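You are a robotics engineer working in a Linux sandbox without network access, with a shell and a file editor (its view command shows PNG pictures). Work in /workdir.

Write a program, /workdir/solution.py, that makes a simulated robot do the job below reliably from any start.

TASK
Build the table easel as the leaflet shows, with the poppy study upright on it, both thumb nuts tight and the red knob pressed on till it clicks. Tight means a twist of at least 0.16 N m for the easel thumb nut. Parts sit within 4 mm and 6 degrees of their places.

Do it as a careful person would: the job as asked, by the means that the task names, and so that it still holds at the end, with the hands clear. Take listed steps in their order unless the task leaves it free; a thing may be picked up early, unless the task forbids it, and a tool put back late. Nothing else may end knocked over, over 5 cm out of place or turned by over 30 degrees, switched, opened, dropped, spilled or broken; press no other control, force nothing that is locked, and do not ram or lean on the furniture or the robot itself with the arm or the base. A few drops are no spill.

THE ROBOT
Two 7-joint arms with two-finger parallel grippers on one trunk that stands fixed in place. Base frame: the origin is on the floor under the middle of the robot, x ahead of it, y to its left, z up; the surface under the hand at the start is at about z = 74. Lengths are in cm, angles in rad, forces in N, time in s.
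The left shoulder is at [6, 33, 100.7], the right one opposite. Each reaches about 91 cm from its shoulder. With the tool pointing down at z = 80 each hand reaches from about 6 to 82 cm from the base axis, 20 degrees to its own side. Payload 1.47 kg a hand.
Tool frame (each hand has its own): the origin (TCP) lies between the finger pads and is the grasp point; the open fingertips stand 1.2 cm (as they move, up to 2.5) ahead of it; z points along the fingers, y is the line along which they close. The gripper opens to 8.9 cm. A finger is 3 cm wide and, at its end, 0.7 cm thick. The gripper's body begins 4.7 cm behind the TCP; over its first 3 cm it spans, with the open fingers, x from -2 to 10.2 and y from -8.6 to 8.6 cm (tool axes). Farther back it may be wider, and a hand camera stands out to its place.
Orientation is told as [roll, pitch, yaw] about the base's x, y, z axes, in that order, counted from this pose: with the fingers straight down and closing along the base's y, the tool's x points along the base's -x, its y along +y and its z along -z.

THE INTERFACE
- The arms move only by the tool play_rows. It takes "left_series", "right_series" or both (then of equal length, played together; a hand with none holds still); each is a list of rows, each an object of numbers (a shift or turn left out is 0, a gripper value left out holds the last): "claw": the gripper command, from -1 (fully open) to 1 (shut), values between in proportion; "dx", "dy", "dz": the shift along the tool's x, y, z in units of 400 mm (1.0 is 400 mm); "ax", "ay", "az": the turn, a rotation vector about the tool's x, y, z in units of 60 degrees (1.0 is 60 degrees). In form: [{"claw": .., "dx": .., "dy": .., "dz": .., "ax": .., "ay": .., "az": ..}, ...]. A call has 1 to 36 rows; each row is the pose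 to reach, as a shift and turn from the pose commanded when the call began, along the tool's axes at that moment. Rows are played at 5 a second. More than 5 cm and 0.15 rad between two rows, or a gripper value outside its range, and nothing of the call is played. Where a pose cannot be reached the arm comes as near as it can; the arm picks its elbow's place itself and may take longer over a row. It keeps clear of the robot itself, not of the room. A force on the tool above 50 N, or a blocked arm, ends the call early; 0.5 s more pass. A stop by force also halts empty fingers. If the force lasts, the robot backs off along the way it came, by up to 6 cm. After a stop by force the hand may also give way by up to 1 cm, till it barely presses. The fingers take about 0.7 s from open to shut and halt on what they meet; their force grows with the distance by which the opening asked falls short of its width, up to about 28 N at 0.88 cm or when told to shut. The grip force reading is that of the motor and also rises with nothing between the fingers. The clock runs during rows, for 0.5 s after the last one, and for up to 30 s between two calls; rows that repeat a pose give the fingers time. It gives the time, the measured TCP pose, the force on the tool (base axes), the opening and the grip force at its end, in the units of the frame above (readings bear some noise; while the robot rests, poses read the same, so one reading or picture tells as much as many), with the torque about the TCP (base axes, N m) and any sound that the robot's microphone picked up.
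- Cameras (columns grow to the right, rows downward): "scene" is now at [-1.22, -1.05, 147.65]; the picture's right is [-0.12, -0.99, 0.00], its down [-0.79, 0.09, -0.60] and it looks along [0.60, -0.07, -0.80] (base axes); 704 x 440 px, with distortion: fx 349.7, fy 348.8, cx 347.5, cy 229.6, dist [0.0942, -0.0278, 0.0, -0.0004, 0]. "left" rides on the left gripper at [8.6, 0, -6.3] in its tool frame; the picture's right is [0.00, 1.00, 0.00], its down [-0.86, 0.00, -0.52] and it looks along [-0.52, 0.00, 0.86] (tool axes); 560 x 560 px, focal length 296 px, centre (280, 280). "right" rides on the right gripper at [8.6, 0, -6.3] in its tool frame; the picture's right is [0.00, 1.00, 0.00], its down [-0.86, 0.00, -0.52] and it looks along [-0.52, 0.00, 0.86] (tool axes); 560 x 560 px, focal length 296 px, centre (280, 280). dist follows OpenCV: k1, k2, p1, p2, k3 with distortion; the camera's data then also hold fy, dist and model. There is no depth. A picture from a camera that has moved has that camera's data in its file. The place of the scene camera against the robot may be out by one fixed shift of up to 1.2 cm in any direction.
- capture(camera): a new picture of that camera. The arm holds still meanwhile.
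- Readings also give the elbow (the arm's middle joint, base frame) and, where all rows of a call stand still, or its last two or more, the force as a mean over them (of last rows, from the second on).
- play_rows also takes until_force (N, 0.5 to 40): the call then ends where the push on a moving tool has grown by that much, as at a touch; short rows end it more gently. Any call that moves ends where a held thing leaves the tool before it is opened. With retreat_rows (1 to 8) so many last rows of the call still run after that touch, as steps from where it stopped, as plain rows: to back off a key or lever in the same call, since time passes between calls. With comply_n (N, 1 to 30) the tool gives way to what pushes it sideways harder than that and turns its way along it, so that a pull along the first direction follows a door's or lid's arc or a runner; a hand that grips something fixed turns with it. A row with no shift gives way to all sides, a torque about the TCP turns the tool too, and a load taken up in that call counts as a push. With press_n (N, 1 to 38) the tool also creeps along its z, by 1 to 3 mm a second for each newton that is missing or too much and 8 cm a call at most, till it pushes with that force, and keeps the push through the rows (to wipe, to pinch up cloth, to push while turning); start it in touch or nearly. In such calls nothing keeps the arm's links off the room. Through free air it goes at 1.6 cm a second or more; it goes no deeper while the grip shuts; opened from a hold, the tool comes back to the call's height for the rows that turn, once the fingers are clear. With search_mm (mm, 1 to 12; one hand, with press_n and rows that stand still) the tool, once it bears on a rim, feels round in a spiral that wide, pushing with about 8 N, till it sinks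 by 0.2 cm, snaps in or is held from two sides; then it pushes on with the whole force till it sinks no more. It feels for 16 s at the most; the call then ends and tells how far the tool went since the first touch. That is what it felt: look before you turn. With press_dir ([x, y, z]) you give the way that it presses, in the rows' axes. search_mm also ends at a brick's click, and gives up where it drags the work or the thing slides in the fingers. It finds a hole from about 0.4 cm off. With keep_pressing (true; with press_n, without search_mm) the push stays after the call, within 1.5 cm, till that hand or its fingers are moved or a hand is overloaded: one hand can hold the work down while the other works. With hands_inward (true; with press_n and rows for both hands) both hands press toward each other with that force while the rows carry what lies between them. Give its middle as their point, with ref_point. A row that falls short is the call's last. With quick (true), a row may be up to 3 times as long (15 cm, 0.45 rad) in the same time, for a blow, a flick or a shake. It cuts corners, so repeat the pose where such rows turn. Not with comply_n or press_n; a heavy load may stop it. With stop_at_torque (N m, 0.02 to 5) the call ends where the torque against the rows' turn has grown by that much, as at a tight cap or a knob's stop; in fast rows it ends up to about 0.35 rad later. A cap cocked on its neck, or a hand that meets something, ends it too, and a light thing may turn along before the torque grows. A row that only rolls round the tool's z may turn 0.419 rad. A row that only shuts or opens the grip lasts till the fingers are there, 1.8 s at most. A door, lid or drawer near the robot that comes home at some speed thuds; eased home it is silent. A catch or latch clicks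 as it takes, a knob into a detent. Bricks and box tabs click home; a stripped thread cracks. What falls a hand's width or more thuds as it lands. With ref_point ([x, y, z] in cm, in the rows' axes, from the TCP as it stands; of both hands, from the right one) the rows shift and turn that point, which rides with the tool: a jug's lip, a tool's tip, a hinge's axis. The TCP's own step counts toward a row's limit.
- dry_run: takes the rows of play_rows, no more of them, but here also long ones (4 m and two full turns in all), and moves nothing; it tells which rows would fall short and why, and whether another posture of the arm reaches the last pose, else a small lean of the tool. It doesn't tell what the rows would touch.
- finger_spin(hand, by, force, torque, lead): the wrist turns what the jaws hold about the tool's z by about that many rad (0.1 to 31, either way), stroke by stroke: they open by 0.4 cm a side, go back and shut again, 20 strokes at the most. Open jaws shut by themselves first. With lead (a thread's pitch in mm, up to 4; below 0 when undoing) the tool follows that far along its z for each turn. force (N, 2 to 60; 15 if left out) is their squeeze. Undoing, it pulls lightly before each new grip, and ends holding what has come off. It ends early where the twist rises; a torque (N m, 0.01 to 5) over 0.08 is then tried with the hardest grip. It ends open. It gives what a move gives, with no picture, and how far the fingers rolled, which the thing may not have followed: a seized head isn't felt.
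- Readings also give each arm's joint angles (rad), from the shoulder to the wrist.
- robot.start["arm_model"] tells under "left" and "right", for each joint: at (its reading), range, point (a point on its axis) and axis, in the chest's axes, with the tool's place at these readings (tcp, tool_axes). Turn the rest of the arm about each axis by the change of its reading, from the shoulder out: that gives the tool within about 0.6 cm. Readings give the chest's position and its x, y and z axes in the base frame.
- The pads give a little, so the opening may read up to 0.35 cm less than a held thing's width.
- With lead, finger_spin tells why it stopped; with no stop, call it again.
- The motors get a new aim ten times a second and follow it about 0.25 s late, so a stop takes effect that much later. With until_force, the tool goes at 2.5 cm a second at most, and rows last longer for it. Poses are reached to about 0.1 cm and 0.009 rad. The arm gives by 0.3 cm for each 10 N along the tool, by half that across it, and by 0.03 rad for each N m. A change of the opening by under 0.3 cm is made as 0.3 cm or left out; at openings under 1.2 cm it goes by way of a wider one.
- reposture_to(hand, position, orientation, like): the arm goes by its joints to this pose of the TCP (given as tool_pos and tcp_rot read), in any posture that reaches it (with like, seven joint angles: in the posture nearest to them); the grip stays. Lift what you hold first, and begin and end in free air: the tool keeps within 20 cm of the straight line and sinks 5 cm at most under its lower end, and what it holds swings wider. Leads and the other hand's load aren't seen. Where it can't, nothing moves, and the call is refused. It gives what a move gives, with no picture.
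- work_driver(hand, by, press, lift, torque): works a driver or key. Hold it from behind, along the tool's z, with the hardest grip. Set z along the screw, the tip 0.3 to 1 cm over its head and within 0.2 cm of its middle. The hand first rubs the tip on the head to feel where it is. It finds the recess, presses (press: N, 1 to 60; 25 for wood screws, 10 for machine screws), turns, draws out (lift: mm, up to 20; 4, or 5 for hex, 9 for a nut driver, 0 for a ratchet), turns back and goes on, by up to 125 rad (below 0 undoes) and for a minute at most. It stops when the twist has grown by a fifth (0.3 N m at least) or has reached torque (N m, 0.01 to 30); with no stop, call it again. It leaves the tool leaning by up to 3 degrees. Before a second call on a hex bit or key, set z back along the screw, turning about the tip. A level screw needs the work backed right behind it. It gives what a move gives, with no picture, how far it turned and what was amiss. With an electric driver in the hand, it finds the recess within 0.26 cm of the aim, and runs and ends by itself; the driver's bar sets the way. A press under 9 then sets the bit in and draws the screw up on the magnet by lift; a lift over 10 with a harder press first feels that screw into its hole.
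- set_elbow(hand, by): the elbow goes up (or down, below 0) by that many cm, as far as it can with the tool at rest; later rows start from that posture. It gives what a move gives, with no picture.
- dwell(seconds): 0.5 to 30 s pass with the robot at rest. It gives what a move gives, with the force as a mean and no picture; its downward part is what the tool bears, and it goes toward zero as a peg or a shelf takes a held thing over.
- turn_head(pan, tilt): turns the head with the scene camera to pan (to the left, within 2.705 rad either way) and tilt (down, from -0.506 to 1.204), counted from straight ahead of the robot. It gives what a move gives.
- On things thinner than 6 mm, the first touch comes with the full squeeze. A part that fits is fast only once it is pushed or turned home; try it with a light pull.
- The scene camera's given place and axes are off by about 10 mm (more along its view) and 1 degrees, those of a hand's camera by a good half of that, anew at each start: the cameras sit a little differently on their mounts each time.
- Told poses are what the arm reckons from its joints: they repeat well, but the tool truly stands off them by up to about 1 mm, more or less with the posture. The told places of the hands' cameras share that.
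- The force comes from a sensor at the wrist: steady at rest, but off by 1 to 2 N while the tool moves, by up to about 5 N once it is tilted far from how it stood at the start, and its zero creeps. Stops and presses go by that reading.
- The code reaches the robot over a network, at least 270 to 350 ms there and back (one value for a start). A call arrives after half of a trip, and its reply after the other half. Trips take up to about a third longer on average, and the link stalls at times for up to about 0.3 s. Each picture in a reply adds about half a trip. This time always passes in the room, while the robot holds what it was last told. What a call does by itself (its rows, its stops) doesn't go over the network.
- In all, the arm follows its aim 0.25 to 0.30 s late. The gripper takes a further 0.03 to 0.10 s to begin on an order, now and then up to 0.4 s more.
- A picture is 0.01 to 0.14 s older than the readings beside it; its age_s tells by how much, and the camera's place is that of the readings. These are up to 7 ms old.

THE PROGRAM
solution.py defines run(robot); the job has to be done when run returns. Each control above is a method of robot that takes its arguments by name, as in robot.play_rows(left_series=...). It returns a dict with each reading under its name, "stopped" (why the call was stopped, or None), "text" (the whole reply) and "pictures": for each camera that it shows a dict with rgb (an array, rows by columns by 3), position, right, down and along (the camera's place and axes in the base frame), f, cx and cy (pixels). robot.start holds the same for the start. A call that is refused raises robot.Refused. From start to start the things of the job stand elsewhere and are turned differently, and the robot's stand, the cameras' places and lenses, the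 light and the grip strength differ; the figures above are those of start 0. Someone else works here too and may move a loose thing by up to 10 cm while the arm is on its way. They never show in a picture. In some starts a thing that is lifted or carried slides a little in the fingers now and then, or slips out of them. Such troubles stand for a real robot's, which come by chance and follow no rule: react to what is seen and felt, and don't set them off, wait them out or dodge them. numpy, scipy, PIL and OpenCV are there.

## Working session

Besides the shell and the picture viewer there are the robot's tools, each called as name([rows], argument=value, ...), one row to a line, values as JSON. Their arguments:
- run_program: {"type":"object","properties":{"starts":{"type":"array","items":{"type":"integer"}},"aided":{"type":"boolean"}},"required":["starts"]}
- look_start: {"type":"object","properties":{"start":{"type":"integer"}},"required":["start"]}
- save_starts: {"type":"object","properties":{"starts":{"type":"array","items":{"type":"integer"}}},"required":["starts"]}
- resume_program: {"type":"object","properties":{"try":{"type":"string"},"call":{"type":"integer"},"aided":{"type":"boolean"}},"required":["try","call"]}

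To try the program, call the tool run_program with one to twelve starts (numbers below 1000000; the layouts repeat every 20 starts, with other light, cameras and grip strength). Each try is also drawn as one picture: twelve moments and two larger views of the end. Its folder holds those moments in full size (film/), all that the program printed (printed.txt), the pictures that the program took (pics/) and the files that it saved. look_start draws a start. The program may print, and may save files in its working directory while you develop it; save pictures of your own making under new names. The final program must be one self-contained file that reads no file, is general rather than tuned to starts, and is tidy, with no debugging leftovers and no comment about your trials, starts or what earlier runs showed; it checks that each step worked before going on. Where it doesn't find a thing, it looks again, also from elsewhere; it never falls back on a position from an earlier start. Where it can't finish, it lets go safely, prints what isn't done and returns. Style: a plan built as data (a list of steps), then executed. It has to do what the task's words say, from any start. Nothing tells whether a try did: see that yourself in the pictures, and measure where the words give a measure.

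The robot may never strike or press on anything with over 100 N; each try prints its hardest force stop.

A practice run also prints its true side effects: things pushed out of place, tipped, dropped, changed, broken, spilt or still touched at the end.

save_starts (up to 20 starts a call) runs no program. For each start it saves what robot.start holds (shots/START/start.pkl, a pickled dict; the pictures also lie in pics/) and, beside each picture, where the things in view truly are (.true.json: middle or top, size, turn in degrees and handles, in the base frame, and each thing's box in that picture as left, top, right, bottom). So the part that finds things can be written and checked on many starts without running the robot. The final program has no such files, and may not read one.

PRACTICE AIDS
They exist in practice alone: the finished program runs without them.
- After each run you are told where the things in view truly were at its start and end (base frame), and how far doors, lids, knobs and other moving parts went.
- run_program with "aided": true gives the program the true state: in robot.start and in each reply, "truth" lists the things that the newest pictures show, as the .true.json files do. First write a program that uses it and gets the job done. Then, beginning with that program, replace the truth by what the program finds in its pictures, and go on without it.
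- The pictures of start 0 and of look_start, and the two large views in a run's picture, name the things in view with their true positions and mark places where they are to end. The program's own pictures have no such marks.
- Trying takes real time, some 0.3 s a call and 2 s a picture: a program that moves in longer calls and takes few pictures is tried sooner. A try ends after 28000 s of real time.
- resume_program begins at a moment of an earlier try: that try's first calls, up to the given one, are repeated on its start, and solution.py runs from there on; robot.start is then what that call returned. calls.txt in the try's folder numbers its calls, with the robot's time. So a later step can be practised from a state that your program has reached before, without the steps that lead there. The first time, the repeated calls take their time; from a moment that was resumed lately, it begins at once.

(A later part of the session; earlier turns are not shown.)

```bash
cd /workdir && cat lib0.py kin0.py t2.py ba0.py solution.py; cat shots/0/pics/000_scene.true.json | head -c 3000
```

```text
import numpy as np
from scipy.spatial.transform import Rotation as Rot
R0=np.diag([-1.,1,-1])
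def rpy(r,p,y): return Rot.from_euler('xyz',[r,p,y]).as_matrix()@R0
def to_rpy(R): return Rot.from_matrix(R@R0.T).as_euler('xyz')
CAM=np.array([8.6,0,-6.3]); ALONG=np.array([-0.5165,0,0.8563])
class Arm:
    def __init__(s,robot,side):
        s.robot=robot; s.side=side; s.last=robot.start; s.sync()
    def meas(s):
        return rpy(*s.last[s.side+'_tcp_rot']), np.array(s.last[s.side+'_tool_pos'],float)
    def sync(s): s.R,s.p=s.meas()
    def go(s,p,R=None,claw=None,step=4.0,astep=0.13,hold=0,**kw):
        p=np.array(p,float); R=s.R if R is None else R
        rv=Rot.from_matrix(s.R.T@R).as_rotvec(); d=p-s.p
        n=max(1,int(np.ceil(max(np.linalg.norm(d)/step,np.linalg.norm(rv)/astep))))
        Rs,ps=s.R,s.p
        poses=[(Rs@Rot.from_rotvec(rv*k/n).as_matrix(),ps+d*k/n) for k in range(1,n+1)]
        poses+=[poses[-1]]*hold
        for i in range(0,len(poses),36):
            rows=[]
            for Rk,pk in poses[i:i+36]:
                t=s.R.T@(pk-s.p)/40; a=Rot.from_matrix(s.R.T@Rk).as_rotvec()/(np.pi/3)
                r=dict(zip(['dx','dy','dz','ax','ay','az'],map(float,[*t,*a])))
                if claw is not None: r['claw']=claw
                rows.append(r)
            s.last=s.robot.play_rows(**{s.side+'_series':rows},**kw)
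            s.R,s.p=Rk,pk
            Rm,pm=s.meas()
            if s.last["stopped"] or np.linalg.norm(pm-pk)>0.5 or np.linalg.norm(Rot.from_matrix(Rm@Rk.T).as_rotvec())>0.03:
                print("STOP",s.last["stopped"],s.last["text"].split("time_s")[0],s.last["text"].split("head pan")[1]); s.sync(); break
        Rm,pm=s.meas()
        print(s.side,'go',np.round(p,2),'err',np.round(pm-p,2),np.round(Rot.from_matrix(Rm@R.T).as_rotvec(),3),'F',s.last[s.side+'_contact_force'])
        return s.last
    def look(s,target,R,dist,**kw):
        s.go(np.array(target)-R@(CAM+ALONG*dist),R,**kw)
        return s.robot.capture(camera=s.side)
class Chain:
    def __init__(s,start,side):
        m=start['arm_model'][side]
        A=np.array(start['chest axes'],float).T; o=np.array(start['chest position'],float)
        s.at=np.array(m['at']); s.lim=np.array(m['range'])
        s.pt=np.array(m['point'])@A.T+o; s.ax=np.array(m['axis'])@A.T; s.ax/=np.linalg.norm(s.ax,axis=1)[:,None]
        s.tcp=A@np.array(m['tcp'])+o; s.Rt=Rot.from_matrix(A@np.array(m['tool_axes']).T).as_matrix()
    def fk(s,q):
        R=np.eye(3);t=np.zeros(3);P=[];Z=[]
        for i in range(7):
            P.append(R@s.pt[i]+t);Z.append(R@s.ax[i])
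            Ri=Rot.from_rotvec(s.ax[i]*(q[i]-s.at[i])).as_matrix()
            t=t+R@(s.pt[i]-Ri@s.pt[i]);R=R@Ri
        return R@s.Rt,R@s.tcp+t,np.array(P),np.array(Z)
    def ik(s,R,p,q0,it=100,margin=0.05):
        q=np.array(q0,float)
        for k in range(it):
            Rq,pq,P,Z=s.fk(q)
            e=np.r_[(p-pq)/30,Rot.from_matrix(R@Rq.T).as_rotvec()]
            if np.linalg.norm(e)<1e-4: return q
            J=np.vstack([np.cross(Z,pq-P).T/30,Z.T])
            dq=J.T@np.linalg.solve(J@J.T+1e-3*np.eye(6),e)
            dq*=min(1,0.3/np.abs(dq).max())
            q=np.clip(q+dq,s.lim[:,0]+margin,s.lim[:,1]-margin)
        return None
    def solve(s,R,p):
        best=None
        az=np.arctan2(p[1]-s.pt[0][1],p[0]-s.pt[0][0])*s.ax[0][2]
        for q7 in (-2.5,-0.8,0.8,2.5):
          for q5 in (0,-1,1):
            q=s.ik(R,np.array(p,float),[az,0,0,1.6,q5,1.4,q7])
            if q is None: continue
            c=q[2]**2+0.3*q[4]**2+5*max(0,abs(q[6])-2.7)**2
            if best is None or c<best[0]: best=(c,q)
        return None if best is None else best[1]
from ba0 import *
def TT(x,y,yaw,z=74,plane='xy'):
    T=np.eye(4); T[:3,:3]=Rot.from_rotvec([0,0,np.radians(yaw)]).as_matrix(); T[:3,3]=[x,y,z]
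    if plane=='yz': T[:3,:3]=T[:3,:3]@np.array([[0,0,1],[1,0,0],[0,1,0]])
    if plane=='xz': T[:3,:3]=T[:3,:3]@np.array([[1,0,0],[0,0,-1],[0,1,0]])
    return T
def grid(p,z,T,x0,x1,y0,y1,s=60,g=0.75):
    im=rect(p,z,x0,x1,y0,y1,1/s,T)[:,:,::-1]; im=(255*(im/255.)**g).astype(np.uint8).copy(); o=im.copy()
    for i in range(x0,x1+1): cv2.line(im,((i-x0)*s,0),((i-x0)*s,3000),(0,255,0),1); cv2.putText(o,str(i),((i-x0)*s,12),0,0.45,(255,0,0),1);cv2.putText(im,str(i),((i-x0)*s,12),0,0.45,(255,0,0),1)
    for i in range(y0,y1+1): cv2.line(im,(0,(y1-i)*s),(3000,(y1-i)*s),(0,255,0),1); cv2.putText(o,str(i),(0,(y1-i)*s),0,0.45,(255,0,0),1);cv2.putText(im,str(i),(0,(y1-i)*s),0,0.45,(255,0,0),1)
    return cv2.addWeighted(im,.4,o,.6,0)
def stack(rows,out):
    R=[]
    for r in rows:
        h=max(i.shape[0] for i in r); R.append(np.hstack([np.pad(i,((0,h-i.shape[0]+4),(0,4),(0,0))) for i in r]))
    w=max(r.shape[1] for r in R); cv2.imwrite(out,np.vstack([np.pad(r,((0,0),(0,w-r.shape[1]),(0,0))) for r in R]))
if __name__=='__main__':
    c=np.load('cal12L.npy'); P={f[-12:-9]:corrected(loadpic(f),c) for f in sorted(glob.glob('runs/004_start12/pics/*_left.png'))}
    stack([[grid(P['068'],1.2,TT(33.8,3.6,73),-11,11,-4,4),grid(P['066'],10,TT(33.8,3.6,73,plane='yz'),-4,4,-1,4),],
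      [grid(P['063'],1.2,TT(23.3,-1.8,92),-11,11,-2,2),grid(P['015'],-10,TT(33.8,3.6,73,plane='yz'),-4,4,-1,3)],
      [grid(P['053'],1.6,TT(37.3,22.7,-1),-11,11,-2,2),grid(P['023'],10,TT(33.8,3.6,73,plane='yz'),-4,4,-1,3)],
      [grid(P['028'],1.6,TT(37.3,22.7,-1),-11,11,-2,2),grid(P['028'],.8,TT(37.3,22.7,-1),5,11,-2,2)],
      [grid(P['053'],1.0,TT(34.2,18.1,2),-13,13,-2,2),grid(P['028'],.5,TT(34.2,18.1,2),8,14,-2,2)],
      [grid(P['010'],-.5,TT(53.8,8.5,-121,plane='yz'),-3,3,-1,6),grid(P['002'],.5,TT(53.8,8.5,-121,plane='yz'),-3,3,-1,6),grid(P['025'],-.5,TT(52.1,15.1,-82,plane='yz'),-3,3,-1,6),grid(P['028'],1.8,TT(59.4,24.7,22),-4,4,-3,3),grid(P['020'],-2.6,TT(59.4,24.7,22,plane='yz'),-3,3,-1,3)],
      ],'v/m.png')
from geo import *
import glob,sys
from scipy.spatial.transform import Rotation as Rot
from scipy.optimize import least_squares
def corrected(p,x):
    R=np.stack([p['right'],p['down'],p['along']],1); R=Rot.from_matrix(R).as_matrix()
    q=dict(p); q['position']=p['position']+R@x[:3]; R=R@Rot.from_rotvec(x[3:6]).as_matrix()
    q['right'],q['down'],q['along']=R.T; return q
def rect(p,z,x0,x1,y0,y1,res,T=np.eye(4)):
    X,Y=np.meshgrid(np.arange(x0,x1,res),np.arange(y1,y0,-res))
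    P=np.stack([X,Y,np.full_like(X,z)],-1)@T[:3,:3].T+T[:3,3]
    d=P-p['position']; w=d@p['along']
    u=(p['cx']-.5+p['f']*(d@p['right'])/w).astype(np.float32); v=(p['cy']-.5+p['f']*(d@p['down'])/w).astype(np.float32)
    u[w<1]=-9
    return cv2.remap(p['rgb'],u,v,cv2.INTER_CUBIC)
if __name__=='__main__':
    P={f[-12:-9]:loadpic(f) for f in sorted(glob.glob('runs/004_start12/pics/*_left.png'))}
    # centres of mast mortise and two upright mortises, read from the montage
    k=1/0.9
    obs={'002':[(250.5,229.5),(158,222),(341,237)],'005':[(734.5-504,237),(678-504,295),(801-504,169)],'007':[(1235-1008,243),(1205-1008,315),(1271-1008,156)],
     '010':[(1649-1512,268),None,(1760-1512,325)],'012':[(256,755-504),(137,688-504),None],'015':[(756-504,837-504),(705-504,889-504),(828-504,763-504)],'023':[(1687-1512,876-504),None,(1724-1512,852-504)],'020':[None,None,(1065-1008,742-504)]}
    def res(x):
        r=[]
        for n,o in obs.items():
            q=corrected(P[n],x)
            for i,uv in enumerate(o):
                if uv is None: continue
                X=np.r_[x[6+2*i:8+2*i],76.8]; d=X-q['position']
                r+=[280+296.3*(d@q['right'])/(d@q['along'])-uv[0]*k,280+296.3*(d@q['down'])/(d@q['along'])-uv[1]*k]
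        return np.r_[r,x[:3]/0.5*0.5,x[3:6]/0.01*0.5]
    s=least_squares(res,np.r_[np.zeros(6),48,-8,48,-16,48,-1]); print(np.round(s.x,3),np.round(s.fun,1))
    np.save('cal12L.npy',s.x[:6])
    a=np.radians(86); T=np.eye(4); T[:3,:3]=Rot.from_rotvec([0,0,a]).as_matrix(); T[:3,3]=[49.6,-8.5,74]
    ims=[]
    for n in('002','012'):
        im=rect(corrected(P[n],s.x),2.8,-13,13,-9,9,0.02,T)[:,:,::-1].copy()
        for i in range(-12,13): cv2.line(im,((i+13)*50,0),((i+13)*50,900),(0,255,0),1); cv2.putText(im,str(i),((i+13)*50,15),0,0.5,(0,0,255),1)
        for i in range(-8,9): cv2.line(im,(0,(9-i)*50),(1300,(9-i)*50),(0,255,0),1); cv2.putText(im,str(i),(0,(9-i)*50),0,0.5,(0,0,255),1)
        ims.append(im)
    cv2.imwrite('v/m.png',np.vstack(ims))
import numpy as np
from scipy.spatial.transform import Rotation as Rot
R0=np.diag([-1.,1,-1])
def rpy(r,p,y): return Rot.from_euler('xyz',[r,p,y]).as_matrix()@R0
def to_rpy(R): return Rot.from_matrix(R@R0.T).as_euler('xyz')
CAM=np.array([8.6,0,-6.3]); ALONG=np.array([-0.5165,0,0.8563])
class Arm:
    def __init__(s,robot,side):
        s.robot=robot; s.side=side; s.last=robot.start; s.sync()
    def meas(s):
        return rpy(*s.last[s.side+'_tcp_rot']), np.array(s.last[s.side+'_tool_pos'],float)
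    def sync(s): s.R,s.p=s.meas()
    def go(s,p,R=None,claw=None,step=4.0,astep=0.13,hold=0,**kw):
        p=np.array(p,float); R=s.R if R is None else R
        rv=Rot.from_matrix(s.R.T@R).as_rotvec(); d=p-s.p
        n=max(1,int(np.ceil(max(np.linalg.norm(d)/step,np.linalg.norm(rv)/astep))))
        Rs,ps=s.R,s.p
        poses=[(Rs@Rot.from_rotvec(rv*k/n).as_matrix(),ps+d*k/n) for k in range(1,n+1)]
        poses+=[poses[-1]]*hold
        for i in range(0,len(poses),36):
            rows=[]
            for Rk,pk in poses[i:i+36]:
                t=s.R.T@(pk-s.p)/40; a=Rot.from_matrix(s.R.T@Rk).as_rotvec()/(np.pi/3)
                r=dict(zip(['dx','dy','dz','ax','ay','az'],map(float,[*t,*a])))
                if claw is not None: r['claw']=claw
                rows.append(r)
            s.last=s.robot.play_rows(**{s.side+'_series':rows},**kw)
            s.R,s.p=Rk,pk
            Rm,pm=s.meas()
            if s.last["stopped"] or np.linalg.norm(pm-pk)>0.5 or np.linalg.norm(Rot.from_matrix(Rm@Rk.T).as_rotvec())>0.03:
                print("STOP",s.last["stopped"],s.last["text"].split("time_s")[0],s.last["text"].split("head pan")[1]); s.sync(); break
        Rm,pm=s.meas()
        print(s.side,'go',np.round(p,2),'err',np.round(pm-p,2),np.round(Rot.from_matrix(Rm@R.T).as_rotvec(),3),'F',s.last[s.side+'_contact_force'])
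        return s.last
    def look(s,target,R,dist,**kw):
        s.go(np.array(target)-R@(CAM+ALONG*dist),R,**kw)
        return s.robot.capture(camera=s.side)
class Chain:
    def __init__(s,start,side):
        m=start['arm_model'][side]
        A=np.array(start['chest axes'],float).T; o=np.array(start['chest position'],float)
        s.at=np.array(m['at']); s.lim=np.array(m['range'])
        s.pt=np.array(m['point'])@A.T+o; s.ax=np.array(m['axis'])@A.T; s.ax/=np.linalg.norm(s.ax,axis=1)[:,None]
        s.tcp=A@np.array(m['tcp'])+o; s.Rt=Rot.from_matrix(A@np.array(m['tool_axes']).T).as_matrix()
    def fk(s,q):
        R=np.eye(3);t=np.zeros(3);P=[];Z=[]
        for i in range(7):
            P.append(R@s.pt[i]+t);Z.append(R@s.ax[i])
            Ri=Rot.from_rotvec(s.ax[i]*(q[i]-s.at[i])).as_matrix()
            t=t+R@(s.pt[i]-Ri@s.pt[i]);R=R@Ri
        return R@s.Rt,R@s.tcp+t,np.array(P),np.array(Z)
    def ik(s,R,p,q0,it=100,margin=0.05):
        q=np.array(q0,float)
        for k in range(it):
            Rq,pq,P,Z=s.fk(q)
            e=np.r_[(p-pq)/30,Rot.from_matrix(R@Rq.T).as_rotvec()]
            if np.linalg.norm(e)<1e-4: return q
            J=np.vstack([np.cross(Z,pq-P).T/30,Z.T])
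            dq=J.T@np.linalg.solve(J@J.T+1e-3*np.eye(6),e)
            dq*=min(1,0.3/np.abs(dq).max())
            q=np.clip(q+dq,s.lim[:,0]+margin,s.lim[:,1]-margin)
        return None
    def solve(s,R,p):
        best=None
        az=np.arctan2(p[1]-s.pt[0][1],p[0]-s.pt[0][0])*s.ax[0][2]
        for q7 in (-2.5,-0.8,0.8,2.5):
          for q5 in (0,-1,1):
            q=s.ik(R,np.array(p,float),[az,0,0,1.6,q5,1.4,q7])
            if q is None: continue
            c=q[2]**2+0.3*q[4]**2+5*max(0,abs(q[6])-2.7)**2
            if best is None or c<best[0]: best=(c,q)
        return None if best is None else best[1]
import time
class Timed:
    def __init__(s,r): s.r=r; s.start=r.start; s.t=0
    def __getattr__(s,n):
        f=getattr(s.r,n)
        def g(**k):
            t=time.time(); o=f(**k); ts=o.get('time_s',s.t)
            print('   [%s wall %.1f sim %.1f at %s]'%(n,time.time()-t,ts-s.t,time.strftime('%H:%M:%S'))); s.t=ts
            return o
        return g
def run(robot):
    robot=Timed(robot)
    L=Arm(robot,'left'); Rr=Arm(robot,'right')
    C={k:Chain(robot.start,k) for k in ('left','right')}
    T={t['name']:t for t in (robot.start['truth'] if isinstance(robot.start['truth'],list) else robot.start['truth']['things'])}
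    def rep(A,p,R):
        q=C[A.side].solve(R,p)
        if q is None: print('no ik',p); return False
        try:
            A.last=robot.reposture_to(hand=A.side,position=list(map(float,p)),orientation=list(map(float,to_rpy(R))),like=list(map(float,q)))
        except robot.Refused as e:
            print('refused',e); return False
        A.sync(); print('rep',np.round(q,2),A.last[A.side+'_joint angles'],np.round(A.p-p,2),A.last['text'].split('time_s')[0],A.last['text'].split('head pan')[1]); return True
    def view(A,t,yaw,pitch=0,d=16,roll=0):
        R=rpy(roll,pitch,yaw)
        p=np.array(t)-R@(CAM+ALONG*d)
        if np.linalg.norm((p-A.p)[:2])>8 or np.linalg.norm(Rot.from_matrix(R@A.R.T).as_rotvec())>0.5:
            if A.p[2]<92: A.go([*A.p[:2],94])
            if not rep(A,np.array([*p[:2],max(p[2],94)]),R): return
        if np.linalg.norm(p-A.p)>0.5: A.go(p,R)
        robot.capture(camera=A.side)
    which=int(T['easel base']['yaw']>0)
    if which==0:
        rep(L,[45,5,96],rpy(0,0,0))
        view(Rr,[42,5,106],np.pi/2,-1.0,26)
        L.go(L.p,claw=0.6,hold=4); robot.capture(camera='right'); robot.capture(camera='left')
        rep(L,[45,5,96],rpy(0,0,np.pi/2)); robot.capture(camera='right')
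        L.go(L.p,claw=-1,hold=4); robot.capture(camera='right')
        for c in (0,0.8,1):
            L.go(L.p,claw=c,hold=4); print(c,L.last['left_opening'],L.last['left_gripper_force']); robot.capture(camera='left')
        L.go(L.p,claw=-1,hold=2)
        rep(Rr,[40,-40,105],rpy(0,0,0))
        c=T['top clamp']['centre']; y=np.radians(T['top clamp']['yaw'])
        view(L,c,0,0.2,14); view(L,c,1.4,-0.4,14)
        c=T['easel brace']['centre']
        view(L,c,1.57,-0.5,16); view(L,c,0,-0.1,15)
    else:
        b=T['easel base']; y=np.radians(b['yaw']); ex=np.array([np.cos(y),np.sin(y),0]); ey=np.array([-ex[1],ex[0],0])
        c=np.array([*b['centre'][:2],76.8])
        h=c-ex*7.0-ey*4.8
        rep(L,[40,20,100],rpy(0,0,0))
        L.go(L.p,claw=0.9,hold=3)
        L.go(c-ey*3+[0,0,5]); r=L.go(c-ey*3,until_force=3); print(r['text'])
        L.sync(); L.go(L.p+[0,0,4]); L.go(h+[0,0,5]); robot.capture(camera='left')
        r=L.go(h+[0,0,-1],until_force=3); print(r['text'].split('right_tool')[0])
        L.sync(); L.go(L.p+[0,0,0.3])
        for k in range(4):
            r=L.go(L.p+[-3,-0.8,0],step=1.0)
        L.go(L.p+[0,0,12]); robot.capture(camera='left')
{"time_s": 0.0, "things": [{"name": "easel base", "centre": [67.9, -10.3, 75.4], "size": [23.0, 16.0, 2.8], "yaw": -70.0, "tilt": 0, "foot_top_z": [74.0, 76.8], "box": [300, 152, 398, 221]}, {"name": "easel upright", "centre": [48.0, 31.8, 74.8], "size": [1.6, 1.6, 19.7], "yaw": -68.0, "tilt": 90, "foot_top_z": [74.0, 75.6], "box": [173, 232, 201, 297]}, {"name": "easel brace", "centre": [69.8, 6.6, 76.4], "size": [1.0, 4.0, 4.8], "yaw": -80.0, "tilt": 0, "foot_top_z": [74.0, 78.8], "box": [286, 178, 292, 193]}, {"name": "shelf pin", "centre": [43.4, -16.7, 76.0], "size": [0.8, 5.2, 0.8], "yaw": -101.0, "tilt":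 0, "foot_top_z": [75.6, 76.4], "box": [385, 244, 389, 263]}, {"name": "steel washer", "centre": [41.9, -24.1, 75.6], "size": [2.0, 2.0, 0.3], "yaw": -101.0, "tilt": 0, "foot_top_z": [75.5, 75.8], "box": [414, 252, 422, 260]}, {"name": "easel upright", "centre": [61.0, 23.1, 74.8], "size": [1.6, 1.6, 19.7], "yaw": -82.0, "tilt": 90, "foot_top_z": [74.0, 75.6], "box": [222, 190, 234, 248]}, {"name": "easel brace", "centre": [76.5, 6.1, 76.4], "size": [1.0, 4.0, 4.8], "yaw": -105.0, "tilt": 0, "foot_top_z": [74.0, 78.8]}, {"name": "shelf pin", "centre": [42.6, -20.4, 76.0], "size": [0.8, 5.2, 0.8], "yaw": -101.0, "tilt": 0, "foot_top_z": [75.6, 76.4], "box": [401, 245, 404, 264]}, {"name": "steel washer", "centre": [41.1, -27.9, 75.6], "size": [2.0, 2.0, 0.3], "yaw": -101.0, "tilt": 0, "foot_top_z": [75.5, 75.8], "box": [430, 253, 439, 261]}, {"name": "easel ledge", "centre": [51.7, 2.7, 75.1], "size": [20.0, 5.1, 2.2], "yaw": -88.0, "tilt": 0, "foot_top_z": [74.0, 76.2], "box": [266, 223, 346, 252]}, {"name": "easel mast", "centre": [61.3, 17.9, 74.5], "size": [2.0, 1.0, 24.4], "yaw": -92.0, "tilt": 90, "foot_top_z": [74.0, 75.0], "box": [239, 181, 255, 253]}, {"name": "easel cross rail", "centre": [36.8, 6.4, 74.6], "size": [18.4, 2.4, 1.2], "yaw": 89.0, "tilt": 0, "foot_top_z": [74.0, 75.2], "box": [252, 281, 334, 301]}, {"name": "poppy study board", "centre": [60.6, -36.2, 81.5], "size": [12.4, 0.5, 13.8], "yaw": -66.0, "tilt": 0, "foot_top_z": [74.6, 88.4], "box": [428, 150, 477, 200]}, {"name": "top clamp", "centre": [82.8, 20.5, 74.9], "size": [5.2, 3.7, 1.8], "yaw": 176.0, "tilt": 0, "foot_top_z": [74.0, 75.8]}, {"name": "small water pot", "centre": [61.3, -51.4, 76.5], "size": [4.4, 4.4, 5.0], "yaw": 131.0, "tilt": 0, "foot_top_z": [74.0, 79.0], "box": [488, 173,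 511, 197]}, {"name": "brush beaker", "centre": [51.1, -14.1, 77.1], "size": [3.6, 3.6, 6.2], "yaw": 107.0, "tilt": 0, "foot_top_z": [74.0, 80.2], "box": [364, 213, 379, 239]}]}
```

View /workdir/start0/pics/000_scene.png

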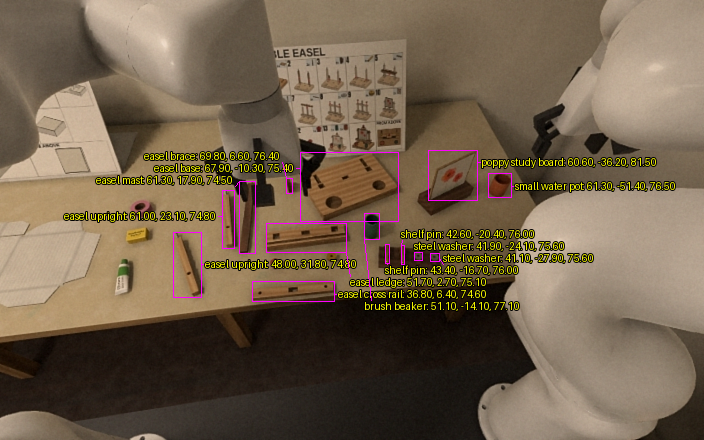

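```bash
cd /workdir && ls v runs/003_start12/pics runs/004_start12/pics | head -150; python3 montage.py v/m.png 3 0.95 $(for i in 1 2 3 4 5 6 7 8 9; do echo shots/$i/pics/000_scene.png; done)
```

```text
runs/003_start12/pics:
000_left.json
000_left.png
000_right.json
000_right.png
000_scene.json
000_scene.png
002_left.json
002_left.png
004_left.json
004_left.png
007_left.json
007_left.png
009_left.json
009_left.png
011_left.json
011_left.png
014_left.json
014_left.png
016_left.json
016_left.png
018_left.json
018_left.png
021_left.json
021_left.png
023_left.json
023_left.png
026_left.json
026_left.png
028_left.json
028_left.png
031_left.json
031_left.png
033_scene.json
033_scene.png

runs/004_start12/pics:
000_left.json
000_left.png
000_right.json
000_right.png
000_scene.json
000_scene.png
002_left.json
002_left.png
005_left.json
005_left.png
007_left.json
007_left.png
010_left.json
010_left.png
012_left.json
012_left.png
015_left.json
015_left.png
020_left.json
020_left.png
023_left.json
023_left.png
025_left.json
025_left.png
028_left.json
028_left.png
030_left.json
030_left.png
033_left.json
033_left.png
038_left.json
038_left.png
043_left.json
043_left.png
045_left.json
045_left.png
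048_left.json
048_left.png
053_left.json
053_left.png
058_left.json
058_left.png
063_left.json
063_left.png
066_left.json
066_left.png
068_left.json
068_left.png
073_left.json
073_left.png
076_left.json
076_left.png
083_right.json
083_right.png
086_right.json
086_right.png
089_right.json
089_right.png
091_right.json
091_right.png
093_right.json
093_right.png
096_right.json
096_right.png
098_right.json
098_right.png
100_right.json
100_right.png
103_scene.json
103_scene.png

v:
l0.png
l1.png
l2.png
l3.png
m.png
m1.png
m2.png
mleft.png
mright.png
p1.png
p2.png
rect0.png
rect1.png
rect10.png
rect11.png
rect2.png
rect3.png
rect4.png
rect5.png
rect6.png
rect7.png
rect8.png
rect9.png
```

View /workdir/v/m.png

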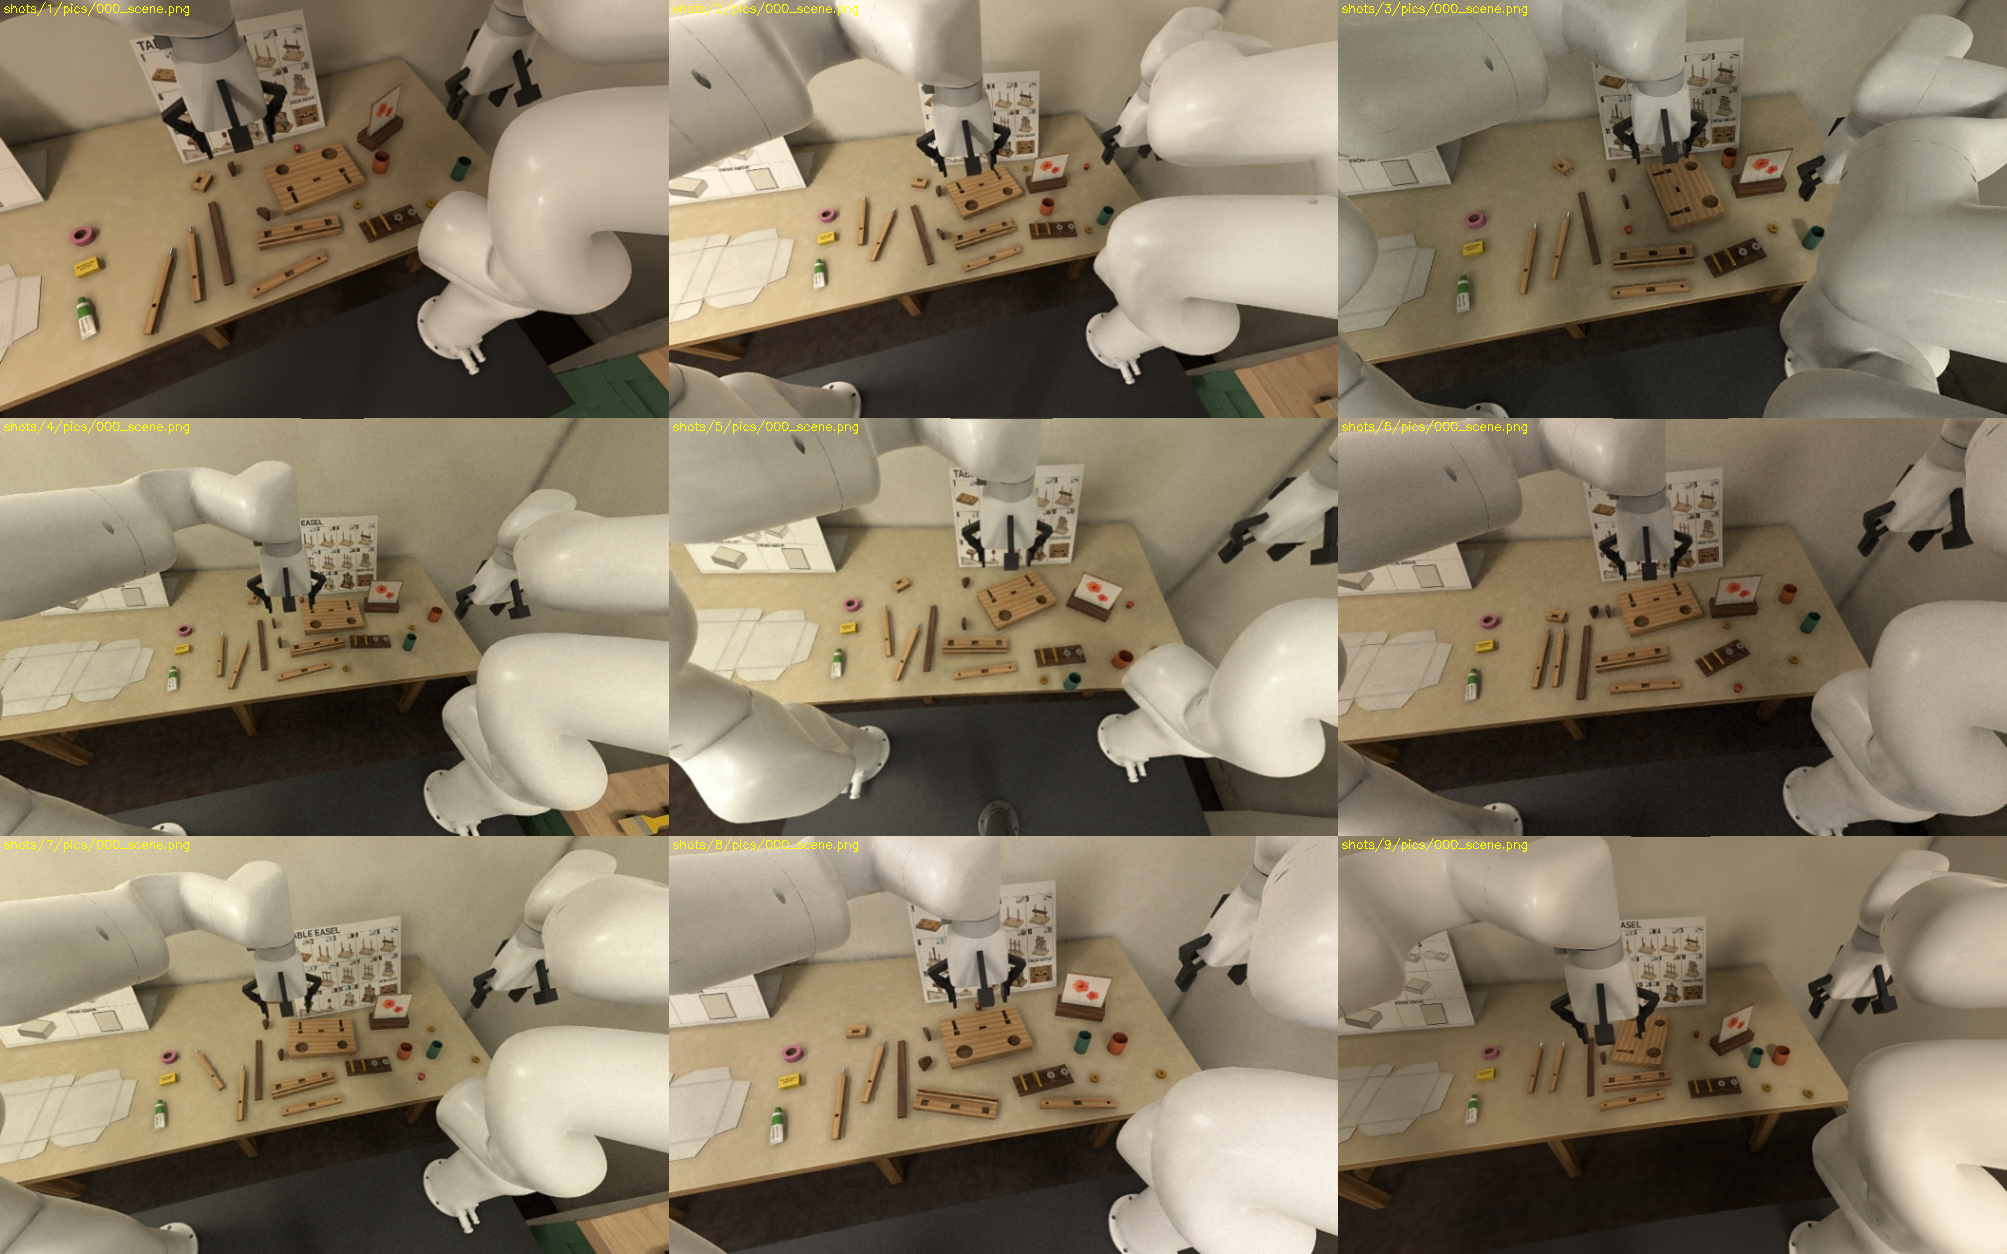

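```bash
cd /workdir && python3 montage.py v/m.png 4 0.9 runs/004_start12/pics/{083,086,089,091,093,096,098,100}_right.png; python3 -c "
import json
for t in json.load(open('shots/12/pics/000_scene.true.json'))['things']: print(t['name'],t['centre'],t['yaw'])"
```

```text
easel base [49.6, -8.5, 75.4] 86.0
easel upright [32.7, 29.0, 74.8] -95.0
easel brace [52.1, 15.1, 76.4] -82.0
shelf pin [29.2, -17.0, 76.0] -87.0
steel washer [29.5, -24.5, 75.6] -87.0
easel upright [37.3, 22.7, 74.8] -91.0
easel brace [53.8, 8.5, 76.4] -121.0
shelf pin [29.4, -20.8, 76.0] -87.0
steel washer [29.7, -28.3, 75.6] -87.0
easel ledge [33.8, 3.6, 75.1] 73.0
easel mast [34.2, 18.1, 74.5] -88.0
easel cross rail [23.3, -1.8, 74.6] 92.0
poppy study board [41.5, -31.4, 81.5] -106.0
top clamp [59.4, 24.7, 74.9] 22.0
small water pot [25.4, -36.6, 76.5] -60.0
brush beaker [54.0, -30.6, 77.1] 163.0
```

View /workdir/v/m.png

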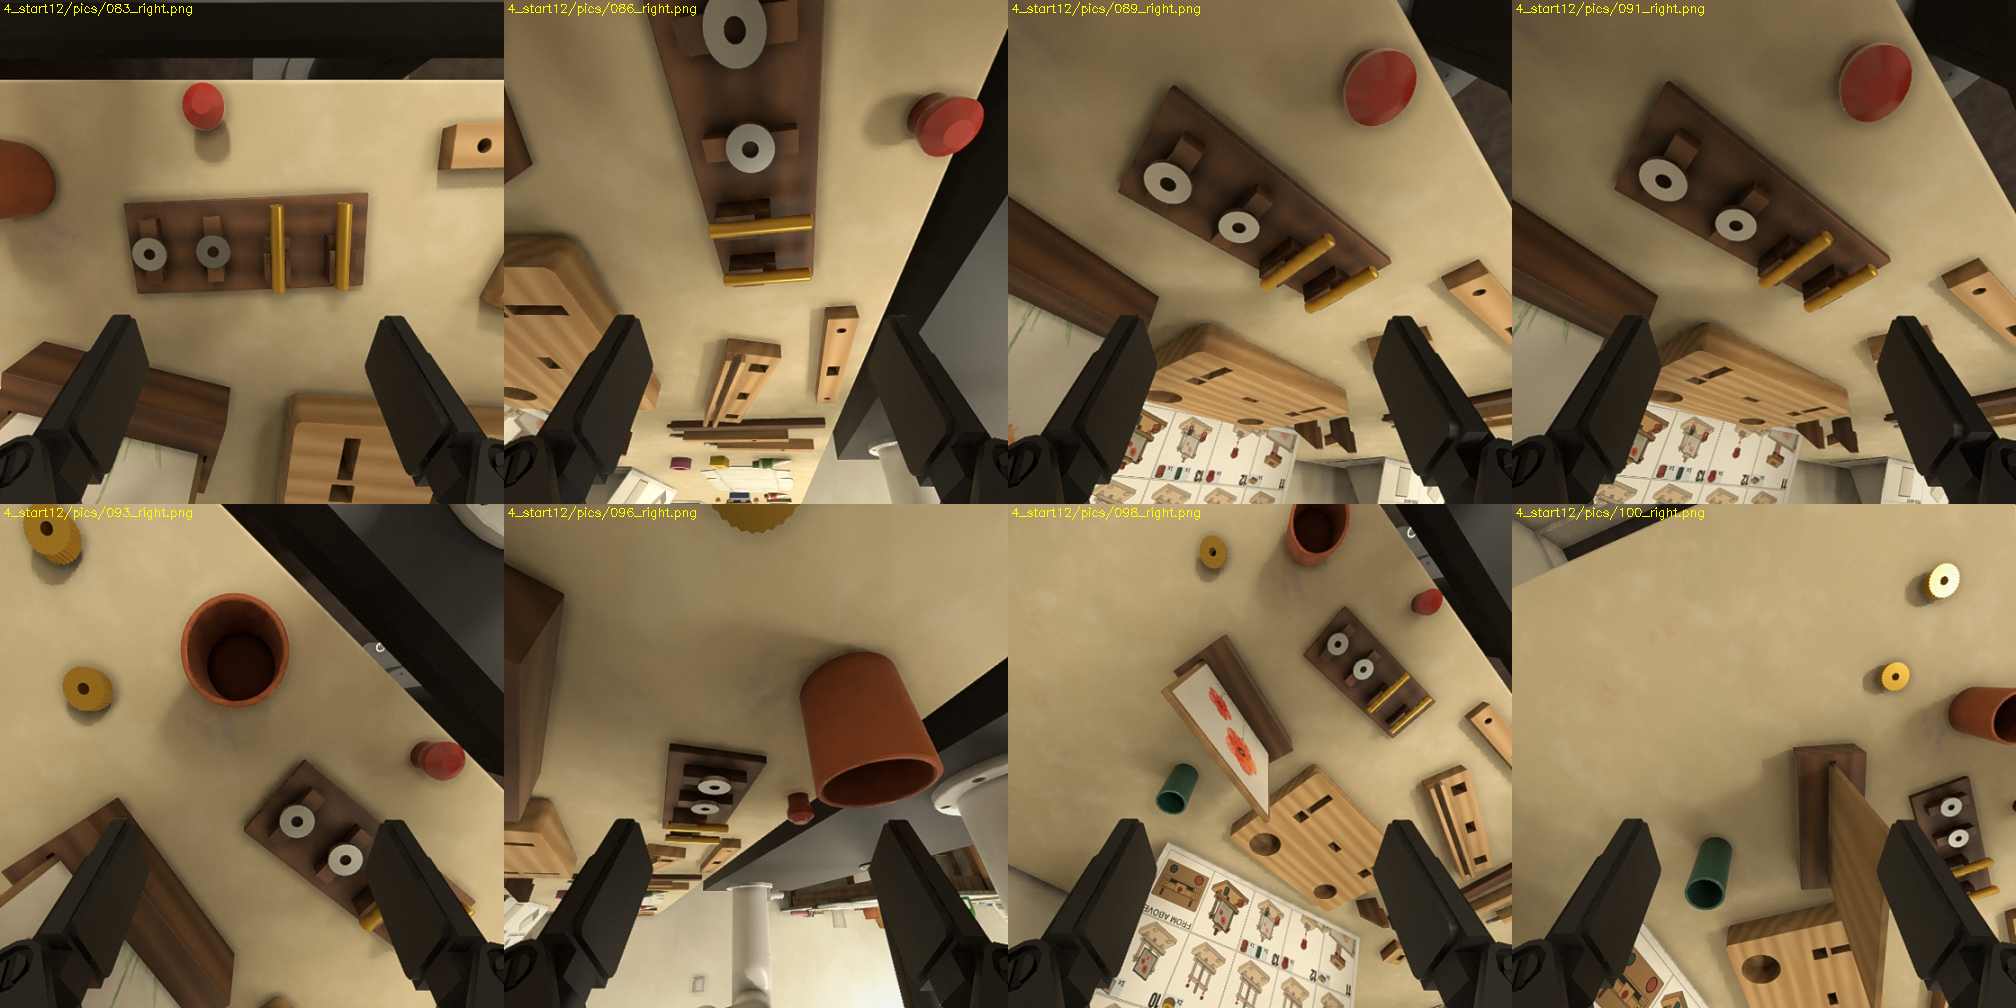

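```bash
cd /workdir && cat > t5.py <<'E'
from t2 import *
c=np.load('cal12right.npy'); P={f[-13:-10]:corrected(loadpic(f),c) for f in sorted(glob.glob('runs/004_start12/pics/*_right.png'))}
T=TT(29.45,-22.65,-87)
k=1/0.9
def t(*o): return tri([(P[n],u*k,v*k) for n,u,v in o])
print('knob top',t(('083',203,97),('086',959-504,131),('089',1388-1008,96),('093',445,763-504)))
print('nut',t(('093',83,689-504),('098',1212-1008,551-504),('100',1895-1512,677-504)), t(('093',46,529-504),('100',1944-1512,580-504)))
print('washer',t(('083',213,251),('086',750-504,150),('089',1238-1008,228),('093',345,860-504)))
stack([[grid(P['083'],0.4,T,-9,9,-4,4,55),grid(P['083'],1.5,T,-9,9,-4,4,55)],
 [grid(P['086'],0.4,T,-9,9,-4,4,55),grid(P['086'],1.8,T,-9,9,-4,4,55)],
 [grid(P['089'],0.4,T,-9,9,-4,4,55),grid(P['089'],1.5,T,-9,9,-4,4,55)],
 [grid(P['096'],5.7+.6,TT(29.45,-22.65,-87,plane='yz'),-4,4,-1,4,80),grid(P['086'],-1.9+.6,TT(29.45,-22.65,-87,plane='yz'),-4,4,-1,4,80),grid(P['096'],7.6,TT(29.45,-22.65,-87,plane='yz'),-4,4,-1,4,80)],
 ],'v/m.png')
E
python3 t5.py
```

```text
knob top [ 21.59818661 -24.77328608  76.0914107 ]
nut [ 32.15366782 -42.2809669   75.36158524] [ 27.03307965 -48.18863528  75.34558152]
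washer [ 29.58652275 -24.56652077  75.82111001]
```

View /workdir/v/m.png

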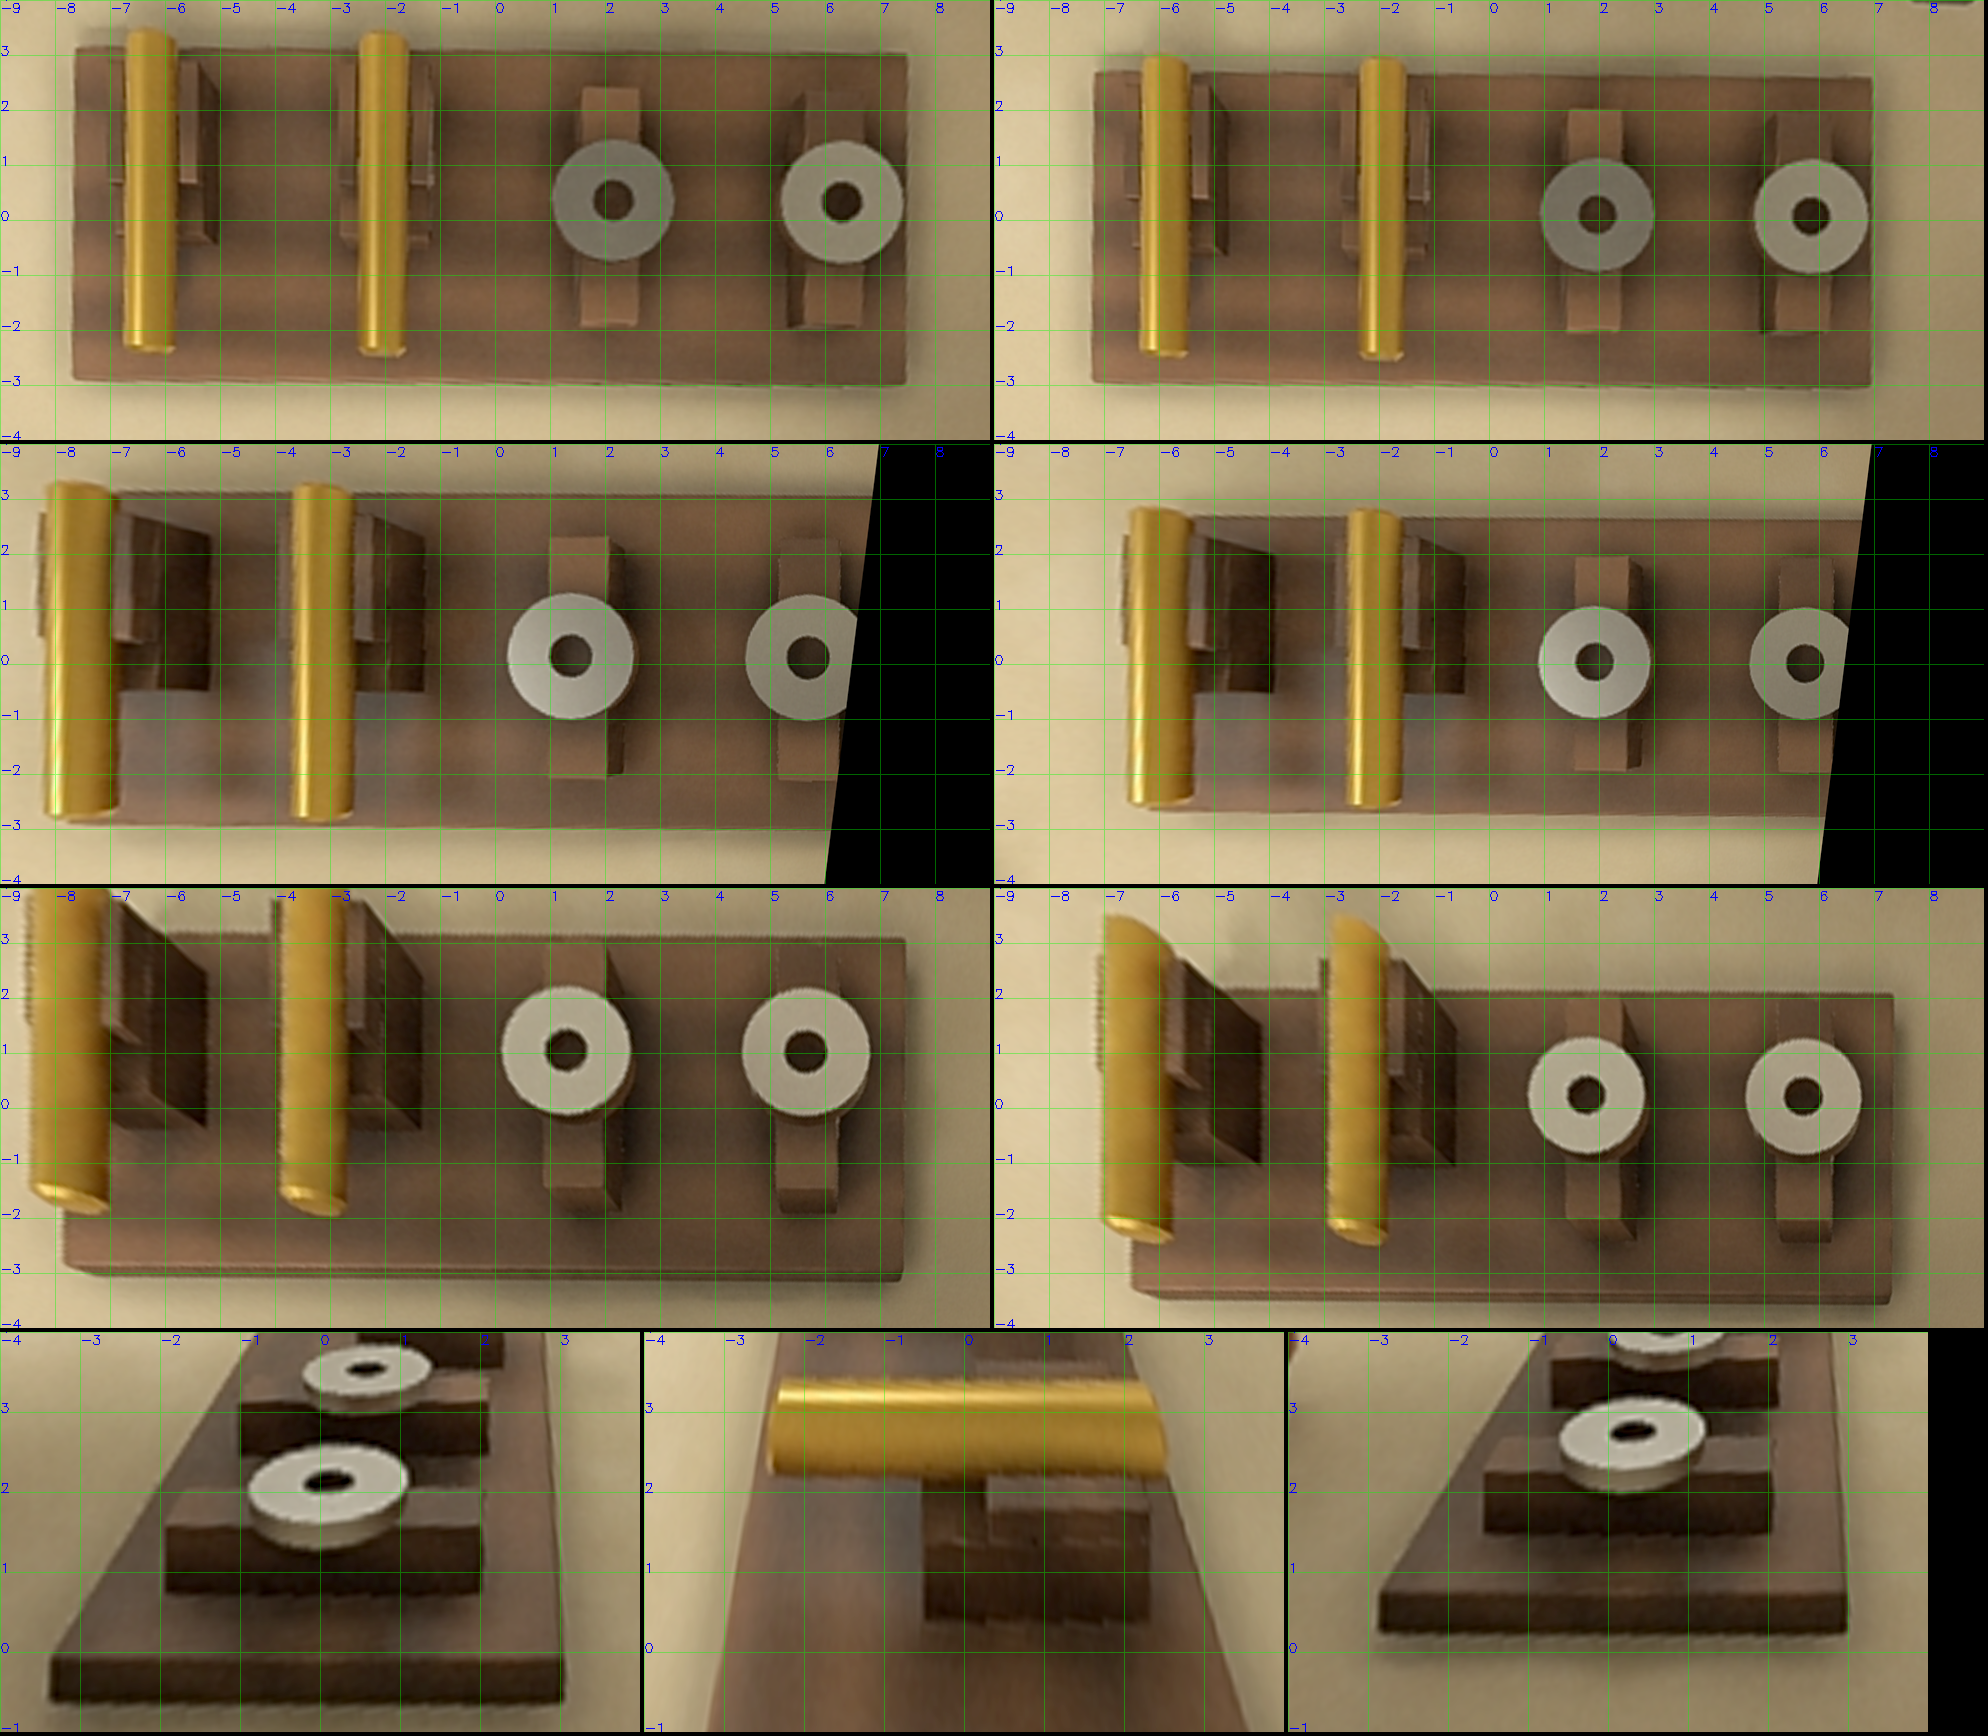

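```bash
cd /workdir && cat > t5.py <<'E'
from t2 import *
c=np.load('cal12right.npy'); P={f[-13:-10]:corrected(loadpic(f),c) for f in sorted(glob.glob('runs/004_start12/pics/*_right.png'))}
def side(n,x,y,w,h,s):
    d=P[n]['position'][:2]-[x,y]; a=np.degrees(np.arctan2(d[1],d[0]))
    return grid(P[n],0,TT(x,y,a,plane='yz'),-w,w,-1,h,s)
S=TT(41.5,-31.4,-106)
stack([[side('096',21.6,-24.77,2,3,110),side('086',21.6,-24.77,2,4,90),side('093',21.6,-24.77,2,4,90),grid(P['089'],1.8,TT(21.6,-24.77,0),-2,2,-2,2,110)],
[grid(P['093'],1.3,TT(32.15,-42.28,0),-2,2,-2,2,110),grid(P['100'],1.3,TT(32.15,-42.28,0),-2,2,-2,2,110),grid(P['093'],1.3,TT(27.03,-48.19,0),-2,2,-2,2,110),grid(P['093'],5.0,TT(25.4,-36.6,0),-3,3,-3,3,70)],
[grid(P['100'],2.4,S,-9,9,-4,4,50),grid(P['098'],2.4,S,-9,9,-4,4,50)],
[grid(P['083'],2.4,S,-9,9,-4,4,50),grid(P['098'],-.25,TT(41.5,-31.4,-106,plane='xz'),-9,9,-1,15,30),grid(P['100'],6.2,TT(54,-30.6,0),-3,3,-3,3,70)],
 ],'v/m.png')
E
python3 t5.py
```

```text
(no output)
```

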